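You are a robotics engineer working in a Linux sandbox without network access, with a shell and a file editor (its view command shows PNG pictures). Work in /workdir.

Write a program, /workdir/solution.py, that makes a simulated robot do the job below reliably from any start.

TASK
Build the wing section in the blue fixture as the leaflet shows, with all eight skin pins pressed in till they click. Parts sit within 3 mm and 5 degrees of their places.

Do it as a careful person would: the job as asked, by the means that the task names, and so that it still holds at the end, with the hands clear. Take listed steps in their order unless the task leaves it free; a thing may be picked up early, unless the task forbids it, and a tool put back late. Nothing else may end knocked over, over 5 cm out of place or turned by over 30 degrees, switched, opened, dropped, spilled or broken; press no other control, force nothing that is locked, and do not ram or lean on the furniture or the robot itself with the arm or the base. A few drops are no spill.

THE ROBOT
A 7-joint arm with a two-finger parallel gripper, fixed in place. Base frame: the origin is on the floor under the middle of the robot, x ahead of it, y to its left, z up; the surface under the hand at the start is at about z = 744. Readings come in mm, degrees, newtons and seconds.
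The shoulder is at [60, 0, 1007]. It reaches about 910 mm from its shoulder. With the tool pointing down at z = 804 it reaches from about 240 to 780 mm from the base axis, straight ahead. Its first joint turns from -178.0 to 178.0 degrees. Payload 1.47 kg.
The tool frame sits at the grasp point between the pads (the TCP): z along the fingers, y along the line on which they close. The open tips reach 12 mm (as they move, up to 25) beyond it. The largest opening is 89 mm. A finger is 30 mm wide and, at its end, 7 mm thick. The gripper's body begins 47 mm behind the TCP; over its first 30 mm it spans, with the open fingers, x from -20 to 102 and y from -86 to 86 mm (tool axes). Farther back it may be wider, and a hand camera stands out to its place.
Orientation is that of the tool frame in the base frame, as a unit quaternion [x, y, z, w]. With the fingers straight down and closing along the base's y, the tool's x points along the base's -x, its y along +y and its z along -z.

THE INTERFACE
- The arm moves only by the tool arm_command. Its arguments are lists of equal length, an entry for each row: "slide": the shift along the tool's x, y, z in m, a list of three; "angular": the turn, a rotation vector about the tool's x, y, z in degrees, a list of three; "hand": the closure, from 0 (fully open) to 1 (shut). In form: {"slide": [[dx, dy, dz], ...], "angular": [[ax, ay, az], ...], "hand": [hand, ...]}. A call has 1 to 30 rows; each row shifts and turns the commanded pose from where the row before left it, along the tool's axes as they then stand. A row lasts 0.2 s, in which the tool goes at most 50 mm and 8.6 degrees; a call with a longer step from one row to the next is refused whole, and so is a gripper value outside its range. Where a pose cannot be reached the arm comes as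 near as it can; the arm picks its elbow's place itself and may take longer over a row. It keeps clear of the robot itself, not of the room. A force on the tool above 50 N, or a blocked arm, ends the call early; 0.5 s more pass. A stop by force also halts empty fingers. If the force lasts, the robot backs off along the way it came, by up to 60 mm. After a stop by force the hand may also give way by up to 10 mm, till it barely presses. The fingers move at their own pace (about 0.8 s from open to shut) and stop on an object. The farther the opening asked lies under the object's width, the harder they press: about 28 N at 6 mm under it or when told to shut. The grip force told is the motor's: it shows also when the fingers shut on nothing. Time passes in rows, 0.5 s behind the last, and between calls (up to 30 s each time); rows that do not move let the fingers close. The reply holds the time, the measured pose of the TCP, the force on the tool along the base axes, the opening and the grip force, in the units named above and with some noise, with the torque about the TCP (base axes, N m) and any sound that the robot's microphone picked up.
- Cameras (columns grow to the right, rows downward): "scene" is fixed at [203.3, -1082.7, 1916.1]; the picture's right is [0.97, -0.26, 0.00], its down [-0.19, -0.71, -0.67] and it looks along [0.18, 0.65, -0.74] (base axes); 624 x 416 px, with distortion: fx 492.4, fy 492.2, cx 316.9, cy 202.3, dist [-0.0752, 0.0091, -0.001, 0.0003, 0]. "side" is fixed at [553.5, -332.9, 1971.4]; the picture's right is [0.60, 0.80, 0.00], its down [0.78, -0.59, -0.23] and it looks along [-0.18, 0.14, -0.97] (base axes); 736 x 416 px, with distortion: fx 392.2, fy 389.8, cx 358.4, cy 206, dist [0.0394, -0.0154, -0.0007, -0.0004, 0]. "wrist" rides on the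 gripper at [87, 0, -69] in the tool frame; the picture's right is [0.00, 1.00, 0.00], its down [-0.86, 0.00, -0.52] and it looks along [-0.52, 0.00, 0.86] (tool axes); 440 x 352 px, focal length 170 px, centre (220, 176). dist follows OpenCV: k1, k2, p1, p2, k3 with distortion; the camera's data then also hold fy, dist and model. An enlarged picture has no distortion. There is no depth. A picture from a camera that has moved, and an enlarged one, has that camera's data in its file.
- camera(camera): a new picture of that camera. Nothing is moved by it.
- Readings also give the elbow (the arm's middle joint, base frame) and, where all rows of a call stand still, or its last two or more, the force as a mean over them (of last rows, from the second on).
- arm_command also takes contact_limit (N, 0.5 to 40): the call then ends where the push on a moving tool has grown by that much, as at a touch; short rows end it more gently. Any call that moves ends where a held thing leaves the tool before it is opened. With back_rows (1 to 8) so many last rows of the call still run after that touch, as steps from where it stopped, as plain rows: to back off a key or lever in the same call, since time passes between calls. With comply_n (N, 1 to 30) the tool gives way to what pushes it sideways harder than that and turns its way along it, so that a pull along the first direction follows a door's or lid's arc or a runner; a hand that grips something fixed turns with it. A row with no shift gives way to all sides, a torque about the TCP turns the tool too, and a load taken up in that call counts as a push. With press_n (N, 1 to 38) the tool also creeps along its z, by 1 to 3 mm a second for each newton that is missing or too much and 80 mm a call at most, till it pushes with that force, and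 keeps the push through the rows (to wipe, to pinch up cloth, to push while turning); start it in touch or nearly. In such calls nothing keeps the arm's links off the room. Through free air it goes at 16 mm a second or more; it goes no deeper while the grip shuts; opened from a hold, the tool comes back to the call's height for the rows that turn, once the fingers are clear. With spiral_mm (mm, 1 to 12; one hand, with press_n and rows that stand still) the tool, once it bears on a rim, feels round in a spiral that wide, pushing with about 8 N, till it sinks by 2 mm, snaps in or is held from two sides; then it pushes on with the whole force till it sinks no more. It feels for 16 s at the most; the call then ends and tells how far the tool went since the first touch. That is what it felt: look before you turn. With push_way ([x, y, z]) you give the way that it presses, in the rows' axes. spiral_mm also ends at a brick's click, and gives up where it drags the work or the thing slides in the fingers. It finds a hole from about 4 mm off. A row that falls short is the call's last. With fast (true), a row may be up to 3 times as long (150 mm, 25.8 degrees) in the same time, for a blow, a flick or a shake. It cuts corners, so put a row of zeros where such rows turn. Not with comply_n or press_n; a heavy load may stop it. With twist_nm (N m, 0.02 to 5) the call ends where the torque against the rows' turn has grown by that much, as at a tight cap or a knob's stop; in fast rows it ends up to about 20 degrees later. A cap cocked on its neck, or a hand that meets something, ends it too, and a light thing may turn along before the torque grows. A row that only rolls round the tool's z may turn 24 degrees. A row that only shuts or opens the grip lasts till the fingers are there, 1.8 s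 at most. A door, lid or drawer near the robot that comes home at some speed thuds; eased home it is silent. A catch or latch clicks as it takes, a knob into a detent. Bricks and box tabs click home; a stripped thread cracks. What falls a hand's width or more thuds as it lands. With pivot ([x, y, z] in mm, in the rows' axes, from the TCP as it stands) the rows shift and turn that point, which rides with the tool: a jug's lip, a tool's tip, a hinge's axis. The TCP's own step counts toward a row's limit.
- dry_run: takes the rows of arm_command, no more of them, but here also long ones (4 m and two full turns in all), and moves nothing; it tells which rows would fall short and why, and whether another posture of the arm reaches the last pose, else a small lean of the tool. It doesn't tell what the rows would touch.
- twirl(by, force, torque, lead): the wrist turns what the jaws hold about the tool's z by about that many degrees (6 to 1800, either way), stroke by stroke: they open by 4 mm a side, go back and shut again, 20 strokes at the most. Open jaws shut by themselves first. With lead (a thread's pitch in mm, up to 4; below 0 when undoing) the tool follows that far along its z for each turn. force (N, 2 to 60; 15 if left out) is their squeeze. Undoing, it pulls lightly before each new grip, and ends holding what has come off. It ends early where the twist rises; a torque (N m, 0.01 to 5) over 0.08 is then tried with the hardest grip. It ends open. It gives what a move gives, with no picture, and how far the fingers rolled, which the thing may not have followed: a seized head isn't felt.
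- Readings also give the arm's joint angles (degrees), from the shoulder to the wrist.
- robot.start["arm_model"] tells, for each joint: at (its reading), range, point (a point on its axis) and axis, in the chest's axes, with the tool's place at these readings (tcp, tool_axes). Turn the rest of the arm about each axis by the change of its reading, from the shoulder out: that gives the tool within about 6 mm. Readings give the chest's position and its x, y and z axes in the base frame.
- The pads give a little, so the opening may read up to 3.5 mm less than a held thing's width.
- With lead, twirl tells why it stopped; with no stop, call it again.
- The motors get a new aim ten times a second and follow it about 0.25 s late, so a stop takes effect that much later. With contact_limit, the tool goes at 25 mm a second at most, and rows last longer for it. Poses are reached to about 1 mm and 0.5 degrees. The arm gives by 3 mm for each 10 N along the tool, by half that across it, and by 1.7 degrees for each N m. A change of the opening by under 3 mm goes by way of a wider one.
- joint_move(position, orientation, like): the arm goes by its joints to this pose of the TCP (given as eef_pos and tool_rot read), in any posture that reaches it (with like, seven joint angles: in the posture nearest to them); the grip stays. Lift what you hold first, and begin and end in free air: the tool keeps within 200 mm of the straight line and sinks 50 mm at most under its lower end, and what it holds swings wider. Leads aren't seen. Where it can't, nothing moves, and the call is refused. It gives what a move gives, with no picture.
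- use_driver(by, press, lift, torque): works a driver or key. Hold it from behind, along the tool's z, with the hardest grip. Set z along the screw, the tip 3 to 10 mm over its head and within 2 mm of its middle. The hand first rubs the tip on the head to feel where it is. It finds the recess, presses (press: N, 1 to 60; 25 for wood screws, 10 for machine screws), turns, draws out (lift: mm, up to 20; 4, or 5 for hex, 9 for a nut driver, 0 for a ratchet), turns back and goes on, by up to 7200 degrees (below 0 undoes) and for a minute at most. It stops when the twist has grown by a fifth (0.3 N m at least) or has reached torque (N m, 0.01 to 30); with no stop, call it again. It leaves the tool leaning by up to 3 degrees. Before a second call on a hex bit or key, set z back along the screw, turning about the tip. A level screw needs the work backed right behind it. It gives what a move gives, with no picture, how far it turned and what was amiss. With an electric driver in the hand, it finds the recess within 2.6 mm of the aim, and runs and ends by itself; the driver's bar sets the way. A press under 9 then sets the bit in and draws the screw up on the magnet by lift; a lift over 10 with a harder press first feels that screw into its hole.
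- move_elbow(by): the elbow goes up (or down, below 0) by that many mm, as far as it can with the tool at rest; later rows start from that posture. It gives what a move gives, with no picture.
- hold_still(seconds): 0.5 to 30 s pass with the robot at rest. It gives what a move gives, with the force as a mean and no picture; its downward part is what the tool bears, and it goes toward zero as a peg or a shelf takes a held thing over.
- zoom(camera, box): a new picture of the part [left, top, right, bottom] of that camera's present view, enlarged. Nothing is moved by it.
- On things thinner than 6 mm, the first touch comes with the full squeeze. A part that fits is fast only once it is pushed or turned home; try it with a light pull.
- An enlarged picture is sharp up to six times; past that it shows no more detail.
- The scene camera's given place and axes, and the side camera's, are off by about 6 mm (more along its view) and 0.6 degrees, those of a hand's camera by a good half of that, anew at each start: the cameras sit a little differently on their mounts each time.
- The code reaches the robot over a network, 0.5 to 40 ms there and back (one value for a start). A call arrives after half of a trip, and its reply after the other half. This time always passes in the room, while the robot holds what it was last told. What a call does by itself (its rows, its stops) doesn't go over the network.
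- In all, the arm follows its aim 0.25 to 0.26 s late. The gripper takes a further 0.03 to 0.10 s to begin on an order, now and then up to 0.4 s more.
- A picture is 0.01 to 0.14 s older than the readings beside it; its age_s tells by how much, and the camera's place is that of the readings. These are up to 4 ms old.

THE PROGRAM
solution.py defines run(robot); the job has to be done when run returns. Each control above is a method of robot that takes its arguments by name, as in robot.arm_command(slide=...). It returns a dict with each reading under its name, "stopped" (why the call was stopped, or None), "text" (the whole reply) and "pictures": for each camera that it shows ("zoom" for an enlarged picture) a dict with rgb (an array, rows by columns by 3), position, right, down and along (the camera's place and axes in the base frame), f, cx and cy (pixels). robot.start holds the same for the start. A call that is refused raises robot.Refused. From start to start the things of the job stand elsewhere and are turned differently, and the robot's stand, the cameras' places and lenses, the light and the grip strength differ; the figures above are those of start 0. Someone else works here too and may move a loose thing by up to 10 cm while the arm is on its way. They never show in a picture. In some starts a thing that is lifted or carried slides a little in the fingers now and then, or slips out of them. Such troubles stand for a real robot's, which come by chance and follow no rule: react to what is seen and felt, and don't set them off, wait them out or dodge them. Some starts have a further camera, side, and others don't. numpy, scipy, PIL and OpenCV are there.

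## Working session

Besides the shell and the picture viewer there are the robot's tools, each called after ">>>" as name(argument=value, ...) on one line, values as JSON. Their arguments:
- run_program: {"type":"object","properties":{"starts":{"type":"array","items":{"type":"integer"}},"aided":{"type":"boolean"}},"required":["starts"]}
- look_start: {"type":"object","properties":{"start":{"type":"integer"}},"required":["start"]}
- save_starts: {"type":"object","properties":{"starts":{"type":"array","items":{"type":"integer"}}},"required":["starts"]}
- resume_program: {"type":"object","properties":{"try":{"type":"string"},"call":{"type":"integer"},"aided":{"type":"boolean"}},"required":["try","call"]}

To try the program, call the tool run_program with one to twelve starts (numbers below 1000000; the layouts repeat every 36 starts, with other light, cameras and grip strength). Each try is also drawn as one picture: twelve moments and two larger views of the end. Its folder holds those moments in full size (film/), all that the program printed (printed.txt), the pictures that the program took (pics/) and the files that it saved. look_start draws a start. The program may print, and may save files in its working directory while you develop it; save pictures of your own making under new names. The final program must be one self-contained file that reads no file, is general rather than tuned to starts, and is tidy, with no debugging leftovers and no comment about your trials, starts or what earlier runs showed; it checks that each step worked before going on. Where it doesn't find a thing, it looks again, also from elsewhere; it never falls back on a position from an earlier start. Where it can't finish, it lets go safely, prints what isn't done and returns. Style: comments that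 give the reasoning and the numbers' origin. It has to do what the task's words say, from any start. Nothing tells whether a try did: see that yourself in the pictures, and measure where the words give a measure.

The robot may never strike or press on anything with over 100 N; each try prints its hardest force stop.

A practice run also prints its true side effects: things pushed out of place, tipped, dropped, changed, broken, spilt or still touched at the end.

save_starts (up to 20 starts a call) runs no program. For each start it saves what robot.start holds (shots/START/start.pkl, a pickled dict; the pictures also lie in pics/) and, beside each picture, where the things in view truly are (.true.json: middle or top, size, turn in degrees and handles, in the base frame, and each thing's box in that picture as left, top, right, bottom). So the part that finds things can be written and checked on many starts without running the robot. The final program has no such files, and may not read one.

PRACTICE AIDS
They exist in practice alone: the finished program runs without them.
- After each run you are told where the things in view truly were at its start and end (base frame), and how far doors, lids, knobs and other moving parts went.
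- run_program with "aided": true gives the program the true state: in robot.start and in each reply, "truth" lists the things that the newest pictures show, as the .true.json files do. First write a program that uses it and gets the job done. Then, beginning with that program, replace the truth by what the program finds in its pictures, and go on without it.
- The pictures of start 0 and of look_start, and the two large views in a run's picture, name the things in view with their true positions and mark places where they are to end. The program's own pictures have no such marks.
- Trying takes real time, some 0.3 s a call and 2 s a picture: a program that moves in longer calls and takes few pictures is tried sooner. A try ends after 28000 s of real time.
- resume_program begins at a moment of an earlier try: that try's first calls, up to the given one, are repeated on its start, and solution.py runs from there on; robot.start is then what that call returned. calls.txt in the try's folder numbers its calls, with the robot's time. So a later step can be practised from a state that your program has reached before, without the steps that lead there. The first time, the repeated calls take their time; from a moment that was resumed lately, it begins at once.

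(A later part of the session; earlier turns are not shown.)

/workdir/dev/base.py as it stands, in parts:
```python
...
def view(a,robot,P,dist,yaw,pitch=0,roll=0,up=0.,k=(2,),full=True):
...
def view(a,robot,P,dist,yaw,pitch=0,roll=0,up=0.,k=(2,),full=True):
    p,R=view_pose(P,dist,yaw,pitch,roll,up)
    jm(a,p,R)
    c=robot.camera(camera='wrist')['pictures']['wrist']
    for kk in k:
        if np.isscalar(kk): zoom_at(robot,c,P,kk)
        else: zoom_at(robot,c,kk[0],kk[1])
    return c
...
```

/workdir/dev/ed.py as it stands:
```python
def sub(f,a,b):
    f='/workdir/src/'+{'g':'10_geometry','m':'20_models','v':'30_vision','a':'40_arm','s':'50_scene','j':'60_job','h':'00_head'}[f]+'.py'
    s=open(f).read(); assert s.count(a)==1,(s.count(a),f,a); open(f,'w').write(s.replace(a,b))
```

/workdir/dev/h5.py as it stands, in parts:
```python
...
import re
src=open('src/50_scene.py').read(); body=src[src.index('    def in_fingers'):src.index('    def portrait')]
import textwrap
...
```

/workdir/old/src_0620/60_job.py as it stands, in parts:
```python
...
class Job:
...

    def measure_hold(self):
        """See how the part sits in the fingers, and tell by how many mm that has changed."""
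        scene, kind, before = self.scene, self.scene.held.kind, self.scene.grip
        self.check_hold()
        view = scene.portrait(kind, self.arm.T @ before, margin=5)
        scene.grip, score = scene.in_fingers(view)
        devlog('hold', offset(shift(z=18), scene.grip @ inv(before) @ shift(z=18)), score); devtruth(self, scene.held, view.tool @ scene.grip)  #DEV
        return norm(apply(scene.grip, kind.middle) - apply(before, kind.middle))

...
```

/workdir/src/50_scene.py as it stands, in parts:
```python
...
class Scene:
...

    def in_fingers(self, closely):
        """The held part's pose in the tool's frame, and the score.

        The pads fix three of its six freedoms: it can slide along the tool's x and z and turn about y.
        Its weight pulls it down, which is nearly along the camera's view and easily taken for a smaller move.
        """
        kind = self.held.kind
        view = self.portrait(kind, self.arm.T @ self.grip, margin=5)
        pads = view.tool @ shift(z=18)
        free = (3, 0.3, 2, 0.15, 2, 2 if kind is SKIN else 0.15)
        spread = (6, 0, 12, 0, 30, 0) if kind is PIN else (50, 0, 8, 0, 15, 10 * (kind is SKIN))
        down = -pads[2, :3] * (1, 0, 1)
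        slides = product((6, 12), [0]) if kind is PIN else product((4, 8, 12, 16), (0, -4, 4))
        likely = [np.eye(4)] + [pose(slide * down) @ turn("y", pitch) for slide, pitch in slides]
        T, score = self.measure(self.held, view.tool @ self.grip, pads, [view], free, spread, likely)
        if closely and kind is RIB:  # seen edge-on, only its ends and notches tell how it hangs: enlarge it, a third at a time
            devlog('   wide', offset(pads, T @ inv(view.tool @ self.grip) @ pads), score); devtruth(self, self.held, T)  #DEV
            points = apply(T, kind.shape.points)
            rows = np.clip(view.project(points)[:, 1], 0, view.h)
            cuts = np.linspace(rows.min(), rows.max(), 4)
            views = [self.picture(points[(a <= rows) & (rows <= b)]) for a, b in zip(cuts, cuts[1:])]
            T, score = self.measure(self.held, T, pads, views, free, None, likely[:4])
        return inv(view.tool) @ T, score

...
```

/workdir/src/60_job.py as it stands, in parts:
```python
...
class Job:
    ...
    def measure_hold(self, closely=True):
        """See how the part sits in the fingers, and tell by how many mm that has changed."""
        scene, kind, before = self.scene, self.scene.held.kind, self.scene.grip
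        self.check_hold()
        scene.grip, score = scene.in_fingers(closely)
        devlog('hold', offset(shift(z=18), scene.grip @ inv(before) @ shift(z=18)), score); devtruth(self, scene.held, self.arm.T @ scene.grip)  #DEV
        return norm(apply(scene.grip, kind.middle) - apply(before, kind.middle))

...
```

```bash
cd /workdir; sed -n 1,330p src/60_job*
```

```text
# ---------------------------------------------------------------- the job

LOOK_HEIGHT = 110  # from this far over its grip the camera sees a whole part
CARRY = 85  # a carried part's underside goes this high over the fixture's plate: 20 over the dowels
TOUCH = 8  # N; ends a descent, well under the 16 N at which a part slides in the fingers
HOME = 4.5  # the guides stop a misplaced part 7 mm or more above its seat; its height in the hand is good to 3
MOST_TRIES, MOST_SETBACKS = 70, 12  # the 18 parts take 18 tries if all goes well
MOST_GRASPS = 7  # a part that has been taken so often is moved about no more
# Where to try next when a part lands on its guides; their chamfers catch about 2 mm.
FEEL = [(0, 0), (0, 0), (1.5, 0), (-1.5, 0), (0, 1.5), (0, -1.5)]


def way_up(T):
    """The steepest way for a hand at T that keeps a part between its open fingers."""
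    return unit((0, 0, 1) - T[2, 1] * T[:3, 1])


class Grasp:
    """A plan for one part: the grip, the opening, the way up from there, and the pose to bring it to."""

    def __init__(self, part, grip, opening, up, run_up, cost):
        self.part, self.grip, self.opening, self.up, self.run_up, self.cost = part, grip, opening, up, run_up, cost
        self.goal = self.purpose = None  # "seat", "stand" (a slot to take it from afresh) or "aside" (on the bench)
        self.outcome = None  # how a part that is put aside will come to rest

    def above(self, distance):
        """The tool's pose on its way to the grip. It comes straight down but for the run-up, which saves reach."""
        slanted = min(distance, self.run_up)
        return pose(slanted * self.up) @ shift(z=distance - slanted) @ self.part.T @ self.grip.start


class Job:
    def __init__(self, robot):
        self.robot = robot
        self.arm = Arm(robot)
        self.scene = Scene(robot, self.arm)
        self.width = 0  # of the held part between the pads
        self.setbacks = 0

    # ---- getting about

    def travel(self, goal):
        """Go by the joints to a pose in free air, by way of a point further in or higher up if something is in the way."""
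        arm, scene = self.arm, self.scene
        q_goal = arm.posture(goal)
        if q_goal is None:
            raise Setback("a pose is out of reach")
        route = [(goal, q_goal)]
        if scene.bench is not None:
            relief, points = scene.relief(scene.bench, 700), hand_points(np.eye(4), arm.gap)[::3]
            if scene.held:
                points = np.vstack([points, apply(scene.grip, scene.held.kind.shape.points[::2])])

            def room(legs):
                stops = [arm.joints] + [q for _, q in legs]
                return min(relief.room(apply(arm.forward(a + s * (b - a))[0], points), 12)
                           for a, b in zip(stops, stops[1:]) for s in np.linspace(0, 1, 14)[1:-1])

            middle, best = arm.forward((arm.joints + q_goal) / 2)[0], room(route)
            for inward, up in ((0, 50), (80, 20), (80, 90), (160, 40), (160, 140), (100, 220), (220, 240)):
                if best > 8:
                    break
                via = pose(-inward * arm.outward(middle[:3, 3]) + (0, 0, up)) @ middle
                if arm.reaches(via):
                    detour = [(via, arm.posture(via)), (goal, q_goal)]
                    if room(detour) > best:
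                        route, best = detour, room(detour)
            if len(route) > 1 or best < 8: devlog('route', len(route), best)  #DEV
        devdrop(self, 'travel', route)  #DEV
        for T, q in route:
            arm.swing(T, q)
            if arm.stopped:
                raise Setback("stopped on the way: " + arm.stopped)

    def look(self, target, distance, yaw, pitch):
        """Take the camera to a viewpoint, or to the nearest one that the arm reaches with room to spare (if any)."""
        arm, scene = self.arm, self.scene
        T = scene.viewpoint(target, distance, yaw, pitch)
        relief = scene.stand is not None and scene.relief(scene.bench, 700)
        for inward, up in sorted(((i, u) for i in range(-180, 400, 30) for u in (0, 50, 100, 160)), key=norm):
            at = pose(-inward * arm.outward(T[:3, 3]) + (0, 0, up)) @ T
            if arm.reaches(at) and (not relief or relief.room(hand_points(at, arm.gap), 20) > 25):
                return self.travel(at)

    # ---- finding things

    def find_fixture(self):
        """The start's pictures give places to look at; failing those, the camera sweeps the space in front of the robot."""
        scene, arm = self.scene, self.arm
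        views = [View(picture) for picture in self.robot.start["pictures"].values()]
        places = [T[:3, 3] for T in scene.fixture_guesses(views, (400, 0), 650, 2)]
        places = [p for p in places if 250 < norm(p[:2]) < 850]
        places += [apply(turn("z", a), (480, 0, BENCH_Z)) for a in (0, 45, -45, 90, -90)]
        arm.fingers(0)  # shut fingers hide least
        for place in places:
            self.look(place, 420, heading(arm.outward(place)), 12)
            view = scene.picture()
            scene.fixture = scene.confirm_fixture(view, place)
            if scene.fixture is not None:
                return view
        raise GiveUp("the blue fixture is nowhere to be seen")

    def survey(self):
        """Look the bench over from above the stand's top, then the fixture from close by, and list the parts."""
        scene = self.scene
        views = [self.find_fixture()]
        F, yaw = scene.fixture, heading(scene.fixture[:, 0])
        for y in (420, 200, -200, -420):
            self.look(apply(F, (110, y, -12)), 440, yaw, 16)
            views += [scene.picture(), scene.picture(apply(F, [(-180, y, 0), (220, y, 0)]))]
        scene.calibrate(views)
        scene.find_bench(views)
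        scene.find_stand(views)
        for turned, pitch in ((0, 15), (90, -13), (-90, -13), (0, -13)):
            self.look(apply(scene.fixture, (10, 0, 0)), 290, yaw + turned, pitch)
            views.append(scene.picture(apply(scene.fixture, FIXTURE.corners)))
        if scene.calibrate(views) < 0.7:
            raise GiveUp("the fixture doesn't match its pictures well enough to work on")
        scene.find_holders(views)
        scene.find_loose(views)
        for x, y in ((0, -400), (0, 420), (280, -400), (280, 420), (-60, -200), (-60, 200)):
            if scene.missing():
                self.look(apply(F, (x, y, -12)), 400, yaw, 5 + x / 12)
                views += [scene.picture(), scene.picture(apply(F, [(x - 180, y, 0), (x + 180, y, 0)]))]
                scene.find_bench(views)
                scene.find_holders(views)
                scene.find_loose(views)
        if scene.missing():
            raise GiveUp("not found: " + ", ".join(scene.missing()))

    def views_of(self, target, distance, radius):
        """Pictures of a spot from four sides, each some 30 degrees off the vertical where the arm allows."""
        yaw, views = heading(self.arm.outward(target)), []
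        around = target + radius * np.array([(1, 0, 0), (-1, 0, 0), (0, 1, 0), (0, -1, 0)])
        for turned, pitch in ((70, -12), (0, -10), (0, 30), (-70, -12)):
            self.look(target, distance, yaw + turned, pitch)
            views.append(self.scene.picture(around))
        return views

    def overview(self):
        """Pictures that together show each place on the bench at least twice."""
        bench, views = self.scene.bench, []
        for x, y in ((-40, -450), (200, -450), (200, -150), (-40, -150), (-40, 150), (200, 150), (200, 450), (-40, 450)):
            self.look(apply(bench, (x, y, 0)), 400, heading(bench[:, 0]), 5 + x / 12)
            views.append(self.scene.picture())
        return views

    def hunt(self, part):
        """Search for a lost part: where it was last known, then all over the bench; and measure it from close by."""
        scene, kind = self.scene, part.kind
        self.arm.fingers(0)
        radius = 50 if kind is PIN else 150
        for everywhere in (False, True):
            if everywhere:
                score, T = scene.locate(part, self.overview(), scene.extent, 4, [part.T, part.rest])
            else:
                x, y = np.clip(apply(inv(scene.bench), part.middle())[:2], scene.extent[::2], scene.extent[1::2])
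                views = self.views_of(apply(scene.bench, (x, y, 20)), 330, radius + 100)
                score, T = scene.locate(part, views, square(x, y, 240), 3, [part.T, part.rest])
            for leeway in (25, np.inf):  # close-ups that were aimed beside it are taken again
                if score < 0.3:
                    break
                aim = apply(T, kind.middle)
                views = self.views_of(aim, 170 + radius / 2, max(radius, 90))
                score, T = scene.locate(part, views, square(*apply(inv(scene.bench), aim)[:2], radius), 2 if kind is PIN else 3, [T])
                devlog('hunt', kind.name, apply(inv(scene.fixture), T[:3, 3]), T[:3, 2], score); devtruth(self, part, T)  #DEV
                if score > kind.proof and norm(apply(T, kind.middle) - aim) < leeway:
                    part.T, part.lost = T, False
                    if slant(T[:3, 2]) < 0.1 and kind not in (RIB, PIN):
                        part.rest = T
                    return scene.check_neighbours(part, views)
        print(f"A {kind.name} has gone astray and can't be found")
        scene.parts.remove(part)

    # ---- taking a part

    def awkwardness(self, T):
        """A cost for a hand that is tilted, or turned away from the pose with its camera outward."""
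        turned = heading(T[..., 0]) - heading(self.arm.outward(T[..., :3, 3]))
        return slant(-T[..., 2]) / 8 + abs((turned + 180) % 360 - 180) / 200

    def grasps(self, parts, grips):
        """All ways to take one of these parts for which the hand has room and reach, the best first."""
        arm, scene, options, ready = self.arm, self.scene, [], []

        @lru_cache(maxsize=None)
        def relief(part, *up):
            return scene.relief(frame_along(part.middle(), np.array(up)), 300)

        for part in parts:
            if part.askew() or not scene.covered(apply(part.T, part.kind.ridge), scene.strays()):
                starts = part.T @ np.array([grip.start for grip in grips])
                options += [(cost + grip.cost + 3 * part.tried.count(grip.cost), part, grip)
                            for cost, grip, lean in zip(self.awkwardness(starts), grips, slant(-starts[..., 2])) if lean < grip.steepest]
        for cost, part, grip in sorted(options, key=lambda option: option[0]):
            while ready and ready[0].cost <= cost:
                yield ready.pop(0)
            T = part.T @ grip.start
            if not arm.stretches_to(T):
                continue
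            up = unit(np.round(25 * way_up(T)) / 25)  # rounded, so that like grips share a relief
            # (opening to spare, room beside the fingers, cost): a finger's place is good to 1.5 mm.
            for spare, margin, penalty in ((14, 5, 0), (10, 3, 0.5), (7, 2, 1.5), (5, 1, 3.5)):
                opening = min(grip.span + spare, FULL_GAP)
                if relief(part, *up).room(hand_points(T, opening), margin) > 0.5:
                    for run_up in (60, 40, 20):
                        grasp = Grasp(part, grip, opening, up, run_up, cost + penalty)
                        if (all(arm.reaches(grasp.above(distance)) for distance in (LOOK_HEIGHT, run_up, 0))
                                and relief(part, 0, 0, 1).room(hand_points(grasp.above(run_up), opening), margin) > 0.5):
                            ready = sorted(ready + [grasp], key=lambda grasp: grasp.cost)
                            break
                    break
        yield from ready

    def targets(self, part, seat):
        """Where a part may be set in upright, as (pose, relief round it, cost, purpose).

        Its seat, unless a stray part lies there; and for a fallen rib the rack's free slots, to be taken afresh from.
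        """
        scene, kind = self.scene, part.kind
        places = [(seat, 0, "seat", scene.strays())]
        if kind is RIB and part.askew():
            places += [(scene.rack @ slot @ way, 3, "stand", scene.parts) for slot in SLOTS for way in (np.eye(4), shift(20) @ turn("z", 180))]
        return [(T, scene.relief(level(T), 260, [part]), cost, purpose) for T, cost, purpose, others in places
                if not scene.covered(apply(T, kind.ridge - (0, 0, kind.top)), [p for p in others if p is not part])]

    def plan(self, targets):
        """The best way to take a part so that the hand also has room at one of that part's targets."""
        arm, best, best_cost = self.arm, None, np.inf
        parts = [part for part in targets if targets[part]]
        for grasp in self.grasps(parts, parts[0].kind.grips) if parts else []:
            if grasp.cost >= best_cost:
                break
            kind = grasp.part.kind
            for (target, relief, extra, purpose), same in product(targets[grasp.part], kind.turns):
                there = target @ same @ grasp.grip.T
                short = self.shortfall(relief, there, grasp.grip.width)
                cost = grasp.cost + extra + (short > 0) + self.awkwardness(there) / 2
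                if short <= kind.early and cost < best_cost and arm.reaches(there) and arm.reaches(shift(z=70) @ there):
                    best, best_cost, grasp.goal, grasp.purpose = grasp, cost, target @ same, purpose
        return best

    def places_for(self, grasp):
        """Where a part might be moved to, near places first: the poses that it passes on the bench, and how it comes to rest."""
        scene, part, kind = self.scene, grasp.part, grasp.part.kind
        if grasp.grip.drag:
            for distance in (30, 60, 100, 150):
                for way in circle(0, 0, 1, 12):
                    yield [shift(*(s * way)) @ part.T for s in range(5, distance + 1, 5)], shift(*(distance * way)) @ part.T
            return
        flat = scene.laid_flat(kind, turn("x", 90) if grasp.grip.topple else part.T)
        held = flat = turn("z", -heading(flat[:, kind.axis])) @ shift(*-apply(flat, kind.middle)[:2], -scene.bench[2, 3]) @ flat
        if grasp.grip.topple:  # let go on its top edge and 35 degrees off the vertical, it falls on its side
            edge = shift(y=apply(flat, (0, 0, kind.top))[1])
            held = edge @ turn("x", 55) @ inv(edge) @ flat
        elif kind is RIB and abs(flat[2, 1]) > 0.9:  # on its side: across the rack's teeth, a finger gets under its edge
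            for y, yaw in product((-60, 60, -45, 45, -25, 25, 0), (0, 180)):
                T = scene.rack @ shift(10, y, TEETH_TOP) @ turn("z", yaw) @ flat
                yield [T], T
        elif kind is SPAR and abs(flat[2, 1]) > 0.9:
            # Let go with its middle 6 mm beyond the rack's edge, it tips off, top up: it stands, or leans there at 45 degrees.
            held = flat = turn("z", 90 - heading(flat[:, 2])) @ flat
            edges = [scene.rack @ shift(x) @ turn("z", side) @ shift(0, -84, TEETH_TOP)
                     for x in (10, 40, -20, 52, -32) for side in (180, 0)]
            landing = [(x, y, -TEETH_TOP) for x in (-110, 0, 110) for y in range(-60, 0, 6)]
            others = [p for p in scene.parts if p is not part and p.seat is None]
            for edge in sorted(edges, key=lambda edge: scene.covered(apply(edge, landing), others)):
                yield [edge @ shift(0, -6) @ flat], edge @ turn("x", 45) @ shift(0, -12.4) @ flat
        x0, x1, y0, y1 = scene.extent
        spots = np.random.default_rng(0).uniform((x0, y0, 0, 0), (x1, y1, 360, 500), (20000, 4))  # x, y, heading, luck
        distance = norm(spots[:, :2] - apply(inv(scene.bench), part.middle())[:2], axis=1)
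        for x, y, yaw, _ in spots[np.argsort(distance + spots[:, 3])]:
            spot = scene.bench @ shift(x, y) @ turn("z", yaw)
            yield [spot @ held], spot @ flat

    def plan_aside(self, part, targets):
        """For a part that can't be taken as it lies: a way to move it to where it can be, or at least off the fixture."""
        arm, scene, kind, now, fallback = self.arm, self.scene, part.kind, part.T, None
        relief = scene.relief(scene.bench, 700, [part])
        liftable = [grip for grip in kind.handles if not (grip.drag or grip.topple)]
        for grasp in list(islice(self.grasps([part], kind.handles + (kind.grips if part.askew() else [])), 4)):
            body = np.vstack([kind.shape.points, hand_points(grasp.grip.T, grasp.opening)])
            trials = 0
            for path, outcome in self.places_for(grasp):
                goal, T = path[-1], path[-1] @ grasp.grip.T
                points = apply(outcome if grasp.grip.topple else goal, kind.shape.points[::3])
                if (relief.room(points, 3 if grasp.grip.drag else 8) < -1 or not scene.on_bench(points, 25)
                        or any(relief.room(apply(S, body), 0) < -1 for S in path)
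                        or not (arm.reaches(T) and arm.reaches(shift(z=100) @ T))):
                    continue
                part.T, trials = outcome, trials + 1
                works = self.plan({part: targets}) or (grasp.grip.drag or grasp.grip.topple) and next(self.grasps([part], liftable), None)
                part.T = now
                grasp = copy(grasp)
                grasp.goal, grasp.outcome, grasp.purpose = goal, outcome, "aside"
                if works:
                    return grasp
                fallback = fallback or grasp
                if trials == 60:
                    break
        return fallback if scene.on_fixture(part) else None

    def choose(self, kind, seat):
        """The next grasp. A stray part goes first where that can be done: more parts round it would only box it in."""
        loose = [p for p in self.scene.parts if p.kind is kind and p.seat is None]
        for askew in (True, False):
            targets = {part: self.targets(part, seat) for part in loose if part.askew() == askew}
            asides = (self.plan_aside(part, targets[part]) for part in targets if len(part.tried) < MOST_GRASPS)
            grasp = self.plan(targets) or next(filter(None, asides), None)
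            if grasp:
                return grasp
        raise GiveUp(f"there is no way to take the next {kind.name}")

    @staticmethod
    def shortfall(relief, T, width):
        """How far above the pose T the hand has to stop, to have room for letting go."""
        return max(0, 1.5 - relief.room(hand_points(T, width + 7), 2))

    def approach(self, kind, seat):
        """Choose a grasp, hover over the part and measure it there; it may have been moved since it was last seen."""
        scene = self.scene
        for _ in range(3):
            grasp = self.choose(kind, seat)
            part = grasp.part
            devgrasp(self, grasp)  #DEV
            self.travel(grasp.above(LOOK_HEIGHT))
            self.arm.fingers(grasp.opening)
            if part.askew():
                free, spread = BARELY, None
            else:
```

```bash
cd /workdir; sed -n 331,640p src/60_job*
```

```text
                free = {PIN: (3, 3, 0.3, 1, 1, 0), RIB: (10, 3, 0.3, 1.5, 0.1, 1)}.get(kind, ON_BENCH)
                spread = None if kind in (PIN, RIB) else (60, 10, 0, 0, 0, 3)
            T, score = scene.measure(part, part.T, level(part.T), [scene.portrait(kind, part.T)], free, spread)
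            moved = norm(offset(part.T, T)[:3])
            devlog('hover', kind.name, offset(part.T, T), score); devtruth(self, part, T)  #DEV
            if score < kind.proof + (-0.1 if part.askew() else 0.1):
                part.lost = True
                raise Setback(f"a {kind.name} is not where it was")
            part.rest, part.T = part.rest if part.askew() else T, T
            if moved < 3:
                return grasp
        raise Setback(f"the {kind.name}'s place is uncertain")

    def take(self, grasp):
        """Come down, grip, and see that the part is between the fingers as planned."""
        arm, scene, part, grip = self.arm, self.scene, grasp.part, grasp.grip
        try:
            part.lost = True  # till it is known to be in the hand
            part.tried.append(grip.cost)
            arm.move(grasp.above(60))
            free = all(arm.move(grasp.above(distance), step=10, contact_limit=TOUCH) for distance in (grasp.run_up, 0))
            if not free and norm(offset(grasp.above(0), arm.T)[:3]) > 2.5:
                raise Setback(f"the fingers met something on the way down to a {part.kind.name}")
            if grip.sink and not arm.stopped:
                arm.move(grasp.above(-grip.sink), step=1, contact_limit=3)
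            # The pads square the part up and centre it; only its shift and tilt between them stay as they were.
            slip = offset(grasp.above(0), arm.T) * (1, 0, 1, 0, 1, 0)
            if grip.span > grip.width:  # slowly, so that the part has time to turn
                arm.fingers(grip.width + 3, rows=round((grip.span - grip.width) / 4))
            arm.fingers(0)
            devlog('grasped', arm.gap, arm.force, slip)  #DEV
            if abs(arm.gap - grip.width) > PAD_GIVE:
                raise Setback(f"the fingers shut to {arm.gap} mm, not on the {part.kind.name}")
            scene.held, scene.grip, self.width = part, inv(grip.T @ nudge(slip)), grip.width
            if self.measure_hold(closely=False) > (10 if grip.span == grip.width else 25):
                raise Setback(f"the {part.kind.name} does not lie between the fingers as planned")
        except Setback:
            scene.held = None
            arm.fingers(grasp.opening)
            for distance in (grasp.run_up, LOOK_HEIGHT):
                if grasp.above(distance)[2, 3] > arm.aim[2, 3]:
                    arm.move(grasp.above(distance))
            raise
        part.T, part.lost = arm.T @ scene.grip, False

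    def lift(self, grasp):
        arm = self.arm
        arm.move(pose(15 * grasp.up) @ arm.aim, step=8)
        self.check_hold()
        if grasp.part.kind is PIN:
            self.glide(grasp.goal[:3, 3])
        arm.rise(self.climb(arm.aim))
        devdrop(self, 'lift')  #DEV
        self.check_hold()

    def glide(self, toward):
        """Carry the held part low over the bench as far as there is room: a pin that falls from higher up bounces away."""
        arm, scene = self.arm, self.scene
        arm.rise(8, step=8)
        devdrop(self, 'socket')  #DEV
        relief = scene.relief(scene.bench, 700)
        points = np.vstack([hand_points(arm.aim, self.width), apply(arm.aim @ scene.grip, scene.held.kind.shape.points)])[::2]
        line, move = (toward - arm.aim[:3, 3]) * (1, 1, 0), np.zeros(3)
        for s in range(10, int(norm(line)), 10):
            step = s * unit(line)
            if relief.room(points + step, 4 if s < 100 else 35) < 3 or not arm.stretches_to(pose(step) @ arm.aim):
                break
            move = step
        devlog('glide', move, norm(line)); devdrop(self, 'glide', move)  #DEV
        if not arm.move(pose(move) @ arm.aim, step=30):
            raise Setback("stopped on the way: " + arm.stopped)

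    def move_aside(self, grasp):
        """Drag or carry the held part to its goal on the bench."""
        arm, scene, part = self.arm, self.scene, grasp.part
        if grasp.grip.drag:
            arm.move(pose(grasp.goal[:3, 3] - part.T[:3, 3] + (0, 0, 1)) @ arm.aim, step=5, contact_limit=15)
        else:
            self.lift(grasp)
            self.carry_over(grasp.goal)
            arm.move(shift(z=12) @ grasp.goal @ inv(scene.grip), step=12)
            arm.rise(-25, step=3, contact_limit=4)
        self.let_go()
        part.T, part.lost = grasp.outcome, True

    def climb(self, T):
        """How far the tool must rise from T for the held part to clear the work. Pins stand 40 mm over the skin."""
        scene = self.scene
        lowest = min(apply(T @ scene.grip, scene.held.kind.shape.points)[:, 2].min(), hand_points(T, self.width)[:, 2].min())
        return max(15, scene.fixture[2, 3] + CARRY + 20 * (scene.held.kind is PIN) - lowest)

    def holding(self):
        return self.arm.gap > max(self.width - PAD_GIVE, 1.5)

    def check_hold(self):
        if not self.holding():
            raise Setback(f"the {self.scene.held.kind.name} slipped out of the fingers")

    def measure_hold(self, closely=True):
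        """See how the part sits in the fingers, and tell by how many mm that has changed."""
        scene, kind, before = self.scene, self.scene.held.kind, self.scene.grip
        self.check_hold()
        scene.grip, score = scene.in_fingers(closely)
        devlog('hold', offset(shift(z=18), scene.grip @ inv(before) @ shift(z=18)), score); devtruth(self, scene.held, self.arm.T @ scene.grip)  #DEV
        return norm(apply(scene.grip, kind.middle) - apply(before, kind.middle))

    # ---- setting it in

    def carry_over(self, target):
        home = target @ inv(self.scene.grip)
        self.travel(shift(z=self.climb(home)) @ home)
        self.measure_hold()

    def lower(self, target):
        """Bring the held part down into its guides, feeling about where it lands on them. Tells whether it got in."""
        arm, scene, kind = self.arm, self.scene, self.scene.held.kind
        relief = scene.relief(level(target), 260)
        self.carry_over(target)
        arm.snapped = False
        for dx, dy in FEEL:
            home = target @ shift(dx, dy) @ inv(scene.grip)
            short = self.shortfall(relief, home, self.width)
            arm.move(shift(z=kind.lead + 7) @ home, step=12)
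            self.check_hold()
            arm.move(shift(z=short or -4) @ home, step=4, contact_limit=TOUCH)
            self.check_hold()
            if kind is PIN and not short and offset(target, arm.T @ scene.grip)[2] < 7:
                for _ in range(2):  # its last 3 mm take about 10 N, and the snap itself may end a push
                    arm.move(shift(z=-8) @ home, step=2, contact_limit=14)
                    devlog('push', offset(target, arm.T @ scene.grip), arm.force, bool(arm.stopped))  #DEV
                    if arm.force[2] > 8:
                        break
            if arm.snapped and kind is PIN:
                return True
            self.measure_hold()
            d = offset(target, arm.T @ scene.grip)
            devlog('in', (dx, dy), d, 'short', short, arm.force, bool(arm.stopped))  #DEV
            if d[2] < min(short, kind.early) + HOME and slant((arm.T @ scene.grip)[:3, 2]) < (10 if kind is PIN else 3):
                return True
            arm.move(shift(z=kind.lead + 7) @ home, step=6)
            self.measure_hold()
        return False

    def let_go(self):
        arm, scene = self.arm, self.scene
        scene.held.T = arm.T @ scene.grip
        arm.fingers(self.width + 7)
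        scene.held = None
        arm.move(pose(30 * way_up(arm.aim)) @ arm.aim, step=8)
        arm.rise(max(15, scene.fixture[2, 3] + 130 - hand_points(arm.aim, arm.gap)[:, 2].min()))

    def press(self, part, point, force):
        """Push down on a point of a part with the shut finger tips. Tells at which height they came to rest."""
        arm = self.arm
        arm.fingers(0)
        poses = [level(part.T) @ turn("z", a) @ fingers_down() for a in (0, 180)]
        T = pose(point - part.T[:3, 3]) @ min(poses, key=self.awkwardness)
        self.travel(shift(z=45) @ T)
        arm.move(shift(z=8) @ T, step=12)
        arm.move(shift(z=-22) @ T, step=3, contact_limit=force)
        devlog('press', offset(T, arm.T), arm.force, bool(arm.stopped))  #DEV
        height = apply(arm.T, (0, 0, tip_depth(0)))[2]
        arm.move(shift(z=70) @ T, step=15)
        return height

    def inspect(self, part, seat):
        """Look at a part in its seat from aside, where its height shows. Gives its offset, or None if it isn't there."""
        arm, scene, kind = self.arm, self.scene, part.kind
        arm.fingers(0)
        if kind is PIN:
            self.look(apply(seat, kind.middle), 170, heading(arm.outward(seat[:3, 3])), -15)
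        else:
            poses = [seat @ turn("z", a) @ shift(0, y, 130) @ fingers_down() for a in (0, 180) for y in (-100, 100)]
            relief = scene.relief(scene.bench, 400)
            poses = [T for T in poses if arm.reaches(T) and relief.room(hand_points(T, 0), 20) > 25]
            self.travel(min(poses, key=lambda T: abs(arm.posture(T) - arm.joints).max()))
        free = (0.7, 0.7, 4, 2, 2, 0) if kind is PIN else (2, 0.5, 5, 1, 3, 0.3)
        part.T, score = scene.measure(part, seat, seat, [scene.portrait(kind, seat)], free, (4, 1, 20, 0, 8, 0))
        d = offset(seat, part.T)
        devlog('seated', kind.name, d, score); devtruth(self, part)  #DEV
        return d if score > kind.proof and norm(d[:2]) < 3 else None

    def push_home(self, part, seat):
        """See that a part that is in its guides is right down, and push it where it is not."""
        kind, felt = part.kind, np.inf
        for pushes in range(4):
            d = self.inspect(part, seat)
            if d is None:
                break
            part.clicked |= self.arm.snapped
            height = min(d[2], abs(felt) - 0.5)  # by sight or by touch; either is good to about 1 mm
            # A pin that hasn't clicked stands 3 mm high. A pitch of 1 degree lifts the end of a long part by 2 mm.
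            if (height < 1 and (part.clicked or pushes > 1)) if kind is PIN else height + 2 * abs(d[4]) < 2.5:
                part.T = part.seat = part.rest = seat
                self.arm.snapped = False
                return
            along = 0 if kind is PIN else np.clip(-20 * d[4], -45, 45)
            point = apply(part.T, (along, 35 * (kind is SKIN), kind.top))
            felt = self.press(part, point, 20 + 5 * pushes if kind is PIN else 15) - seat[2, 3] - kind.top
        part.lost = True
        raise Setback(f"the {kind.name} does not sit in its place")

    def tidy_up(self):
        """After a setback: put a part that is still held back where it was taken, or else note where it fell."""
        arm, part = self.arm, self.scene.held
        if part is None:
            return
        if self.holding():
            try:
                arm.rise(self.climb(arm.aim))
                self.lower(part.T)
            except Setback as why:
                print(f"It can't be put back: {why}")
        if self.holding():
            arm.rise(-200, step=10, contact_limit=4)  # never let go in the air
        self.let_go()
        part.lost = True

    def fit_in(self, kind, seat):
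        """Do the next thing that it takes to fill this seat."""
        scene = self.scene
        for _ in range(3):  # a search may show that a neighbour has moved too
            for part in [p for p in scene.parts if p.lost]:
                self.hunt(part)
        loose = [(p, seat @ same) for p in scene.parts if p.kind is kind and p.seat is None for same in kind.turns]
        if not loose:
            raise GiveUp(f"there is no {kind.name} left")
        part, there = min(loose, key=lambda pair: norm(offset(pair[1], pair[0].T)))
        d = offset(there, part.T)
        if norm(d[:2]) > 3 or slant(part.T[:3, 2]) > 8 or d[2] > kind.lead - 2:  # none stands in the seat's guides yet
            grasp = self.approach(kind, seat)
            for stray in scene.strays():  # it may lean on the part that is taken now
                stray.lost |= norm(stray.middle() - grasp.part.middle()) < 2.5 * kind.shape.points.max() and stray is not grasp.part
            self.take(grasp)
            if grasp.purpose == "aside":
                return self.move_aside(grasp)
            part, there = grasp.part, grasp.goal
            self.lift(grasp)
            if not self.lower(there):
                if kind is SPAR and len(self.open_seats(SPAR)) == 2:  # till a spar holds them, the ribs can lean
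                    self.doubt(RIB)
                raise Setback(f"the {kind.name} won't go into its place")
            self.let_go()
            if grasp.purpose == "stand":
                part.T = part.rest = there
                return
        self.push_home(part, there)

    def doubt(self, kind):
        """Have the seated parts of this kind inspected again."""
        for part in self.scene.parts:
            if part.kind is kind:
                part.seat = None

    def open_seats(self, kind):
        filled = [part.seat[:3, 3] for part in self.scene.parts if part.kind is kind and part.seat is not None]
        seats = [self.scene.fixture @ seat for seat in kind.seats]
        return [seat for seat in seats if not any(norm(seat[:3, 3] - p) < 5 for p in filled)]

    def build(self):
        """Fill the seats in the leaflet's order. After a setback the layer is checked again before it is covered."""
        self.survey()
        shaken = set()
        for _ in range(MOST_TRIES):
            kind = next((kind for kind in STEPS if self.open_seats(kind) or kind in shaken), None)
            if kind is None:
                return
            if devstop(self, kind): return  #DEV
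            if not self.open_seats(kind):
                shaken.remove(kind)
                self.doubt(kind)
            try:
                self.fit_in(kind, self.open_seats(kind)[0])
            except Setback as why:
                print(f"Trying again: {why}")
                devlog('SETBACK', why)  #DEV
                self.setbacks += 1
                self.tidy_up()
                if self.setbacks > MOST_SETBACKS:
                    raise GiveUp("too much has gone wrong") from why
                shaken.add(kind)
        raise GiveUp("the work makes no headway")

    def leave(self):
        """Put down what is still held, and take the hand up and away from the work."""
        self.tidy_up()
        self.arm.rise(80, contact_limit=15)

    def undone(self):
        seated = [part.kind for part in self.scene.parts if part.seat is not None]
        return [f"{len(kind.seats) - seated.count(kind)} x {kind.name}" for kind in STEPS if seated.count(kind) < len(kind.seats)]


def run(robot):
    job = Job(robot)
    try:
        job.build()
    except (GiveUp, Setback, robot.Refused) as why:
        print(f"Stopping: {why}")
    finally:
        job.leave()
    print("Not in place: " + ", ".join(job.undone()) if job.undone() else "The wing section is built and all eight pins are home.")
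```

```bash
cd /workdir; cp -r src old/src_0720; python3 - <<'E'
exec(open('dev/ed.py').read())
s=open('src/50_scene.py').read()
a=s.index("        if closely and kind is RIB:"); b=s.index("        return inv(view.tool) @ T, score")
s=s[:a]+s[b:]
s=s.replace("def in_fingers(self, closely):","def in_fingers(self):")
open('src/50_scene.py','w').write(s)
sub('j',"self.measure_hold(closely=False)","self.measure_hold()")
sub('j',"def measure_hold(self, closely=True):","def measure_hold(self):")
sub('j',"scene.in_fingers(closely)","scene.in_fingers()")
E
grep -n closely src/*.py dev/*.py; dev/build.sh; cat dev/devtools.py; cat dev/bias.py; cat dev/lg.sh; cat dev/x_mix.py
```

```text
ok 1.9
1907 solution.py
# ---- dev only
import pickle,re
np.set_printoptions(suppress=True,linewidth=220,precision=2)
DEV=dict(t=0,n=0,f=None,pics=[])
def devlog(*a):
    s=re.sub(r'[ ()\[\]]+|\.(?=[,\]])',' ',' '.join(('%.2f'%x if isinstance(x,float) else str(x)) for x in a).replace('np.float64','').replace('array','')).replace(' ,',',')
    if DEV.get('echo'): print(s); return
    if DEV['f'] is None: DEV['f']=open('log.txt','w')
    DEV['f'].write('%.1f %s\n'%(DEV['t'],s)); DEV['f'].flush()
def devnote(arm,r):
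    DEV['t']=r['time_s']; DEV['truth']=r.get('truth')
    skip=('time_s','eef_pos','tool_rot','contact_force','wrist_torque','finger_gap','gripper_force','joint angles','elbow','chest position','chest axes',"joints allow a turn about the tool's z of",'mean force','stops so far')
    ex=[l for l in r['text'].split('\n') if l.split(':')[0] not in skip and 'as much as was asked' not in l]
    if ex: devlog('   TEXT',ex)
def devpic(scene,view,shot):
    DEV['n']+=1
    if scene.fixture is not None:
        pickle.dump(dict(t=DEV['t'],shot={k:v for k,v in shot.items() if k!='rgb'},T=view.T,tool=view.tool,gap=scene.arm.gap,cast=view.cast,fixture=scene.fixture,rack=scene.rack,bar=scene.bar,stand=scene.stand,
          parts=[(p.kind.name,p.T,p.seat is not None,p is scene.held) for p in scene.parts],grip=scene.grip,mount=scene.mount,eye=scene.eye,bias=scene.bias,n=DEV['n']),open('views.pkl','ab'))
def devtruth(job,part,T=None):
    T=part.T if T is None else T
    L=[t for t in DEV.get('truth') or [] if t['name'].split()[-1].replace('panel','skin')==part.kind.name]
    if L:
        c=apply(T,{'rib':(11.3,0,25),'spar':(0,0,18),'stringer':(0,0,0),'skin':(0,0,14.5),'pin':(0,0,11.5)}[part.kind.name])
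        t=min(L,key=lambda t:norm(t['centre']-c)); devlog('      truth-est',T[:3,:3].T@(t['centre']-c),t['yaw'],t['tilt'])
def devgrasp(job,g):
    direct=g.purpose=='seat'
    F=inv(job.scene.fixture); d=offset(g.grip.T,g.grip.start)
    devlog('plan' if direct else str(g.purpose).upper(), g.part.kind.name, apply(F,g.part.T[:3,3]).round(), 'grip', g.grip.T[:3,3].round(), 'z', g.grip.T[:3,2].round(1), 'w', g.grip.width, 'roll', round(norm(d[3:])), 'slant', round(float(slant(-g.above(0)[:3,2]))), 'open', round(g.opening), 'cost', float(g.cost), *(() if direct or g.goal is None else ('drag' if g.grip.drag else 'carry', apply(F,g.goal[:3,3]).round())))
DROP=dict(p={},most={},n={},last=None,limit=3200)
def devstop(job,kind):
    if DEV['t']>DROP['limit']: print('DEV TIME LIMIT'); return True
    names=[k.name for k in STEPS]
    return DROP['last'] and names.index(kind.name)>names.index(DROP['last'])
def devdrop(job,where,route=None):
    if 'rng' not in DROP: DROP['rng']=np.random.default_rng(int(abs(np.sum(job.robot.start['pictures']['wrist']['rgb'].astype(np.int64))))+DROP.get('salt',0))
    part=job.scene.held
    if part is None or part.kind.name not in DROP['p']: return
    name=part.kind.name
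    if DROP['n'].get(name,0)>=DROP['most'].get(name,1): return
    if id(part) in DROP.setdefault('done',[]) or DROP['rng'].random()>DROP['p'][name]*(dict(lift=.3,socket=0,glide=.8,travel=.8)[where] if name=='pin' else 0.6 if where=='lift' else 1): return
    arm=job.arm; DROP['n'][name]=DROP['n'].get(name,0)+1; DROP['done'].append(id(part))
    if where=='socket': return
    if where=='glide': arm.move(pose(route*DROP['rng'].uniform(0,1))@arm.aim,step=30)
    elif route:
        s=DROP['rng'].uniform(.05,1); q=arm.joints+s*(route[0][1]-arm.joints); T=arm.forward(q)[0]; arm.swing(T,q)
    if name in DROP.get('roll',()):
        P=arm.T@job.scene.grip; arm.move(P@turn('x',DROP['rng'].choice([-35,35]))@inv(P)@arm.aim)
    devlog('DROP',part.kind.name,where,apply(inv(job.scene.fixture),(arm.T@job.scene.grip)[:3,3]).round())
    arm.fingers(job.width+DROP['rng'].uniform(3,8)); arm.fingers(0); job.check_hold()
import glob,sys,numpy as np
np.set_printoptions(suppress=True,precision=1,linewidth=200)
for f in sorted(glob.glob(f'runs/{sys.argv[1]}*/log.txt')):
    L=[l.split() for l in open(f)]; kind=None; E={}; n=0; cal=None
    for i,l in enumerate(L[:-1]):
        if l[1]=='calib': cal=l[6:13]
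        if l[1]=='hover': kind=l[2]; n=0
        if L[i+1][1]!='truth-est': continue
        e=np.array(L[i+1][2:5],float)
        if l[1]=='hover': E.setdefault(kind+'H',[]).append(e)
        if l[1]=='hold': n+=1; E.setdefault(kind+str(n),[]).append(e)
        if l[1]=='seated': E.setdefault(l[2]+'S',[]).append(e)
    m=lambda k,j:np.median([e[j] for e in E.get(k,[[np.nan]*3])],0)
    print(f.split('/')[1][4:].ljust(9),'eye',' '.join(cal[1:4]).ljust(17),'rib xz H,1,2,3',*['%5.1f%5.1f |'%(m('rib'+k,0),m('rib'+k,2)) for k in 'H123'],'S z',*['%4.1f'%m(k+'S',2) for k in ('rib','spar','stringer','skin','pin')],'pin2 z %4.1f'%m('pin2',2))
#!/bin/bash
# usage: lg.sh run_start  [grep -E pattern]
sed -e 's/stopped in row \([0-9]*\): the force on the tool changed.*/STOP/' /workdir/runs/$1/log.txt | grep -E "${2:-.}" | cut -c1-${3:-170}
DROP.update(p=dict(spar=0.7,pin=0.3), most=dict(pin=3), roll=('spar',), limit=2200)
```

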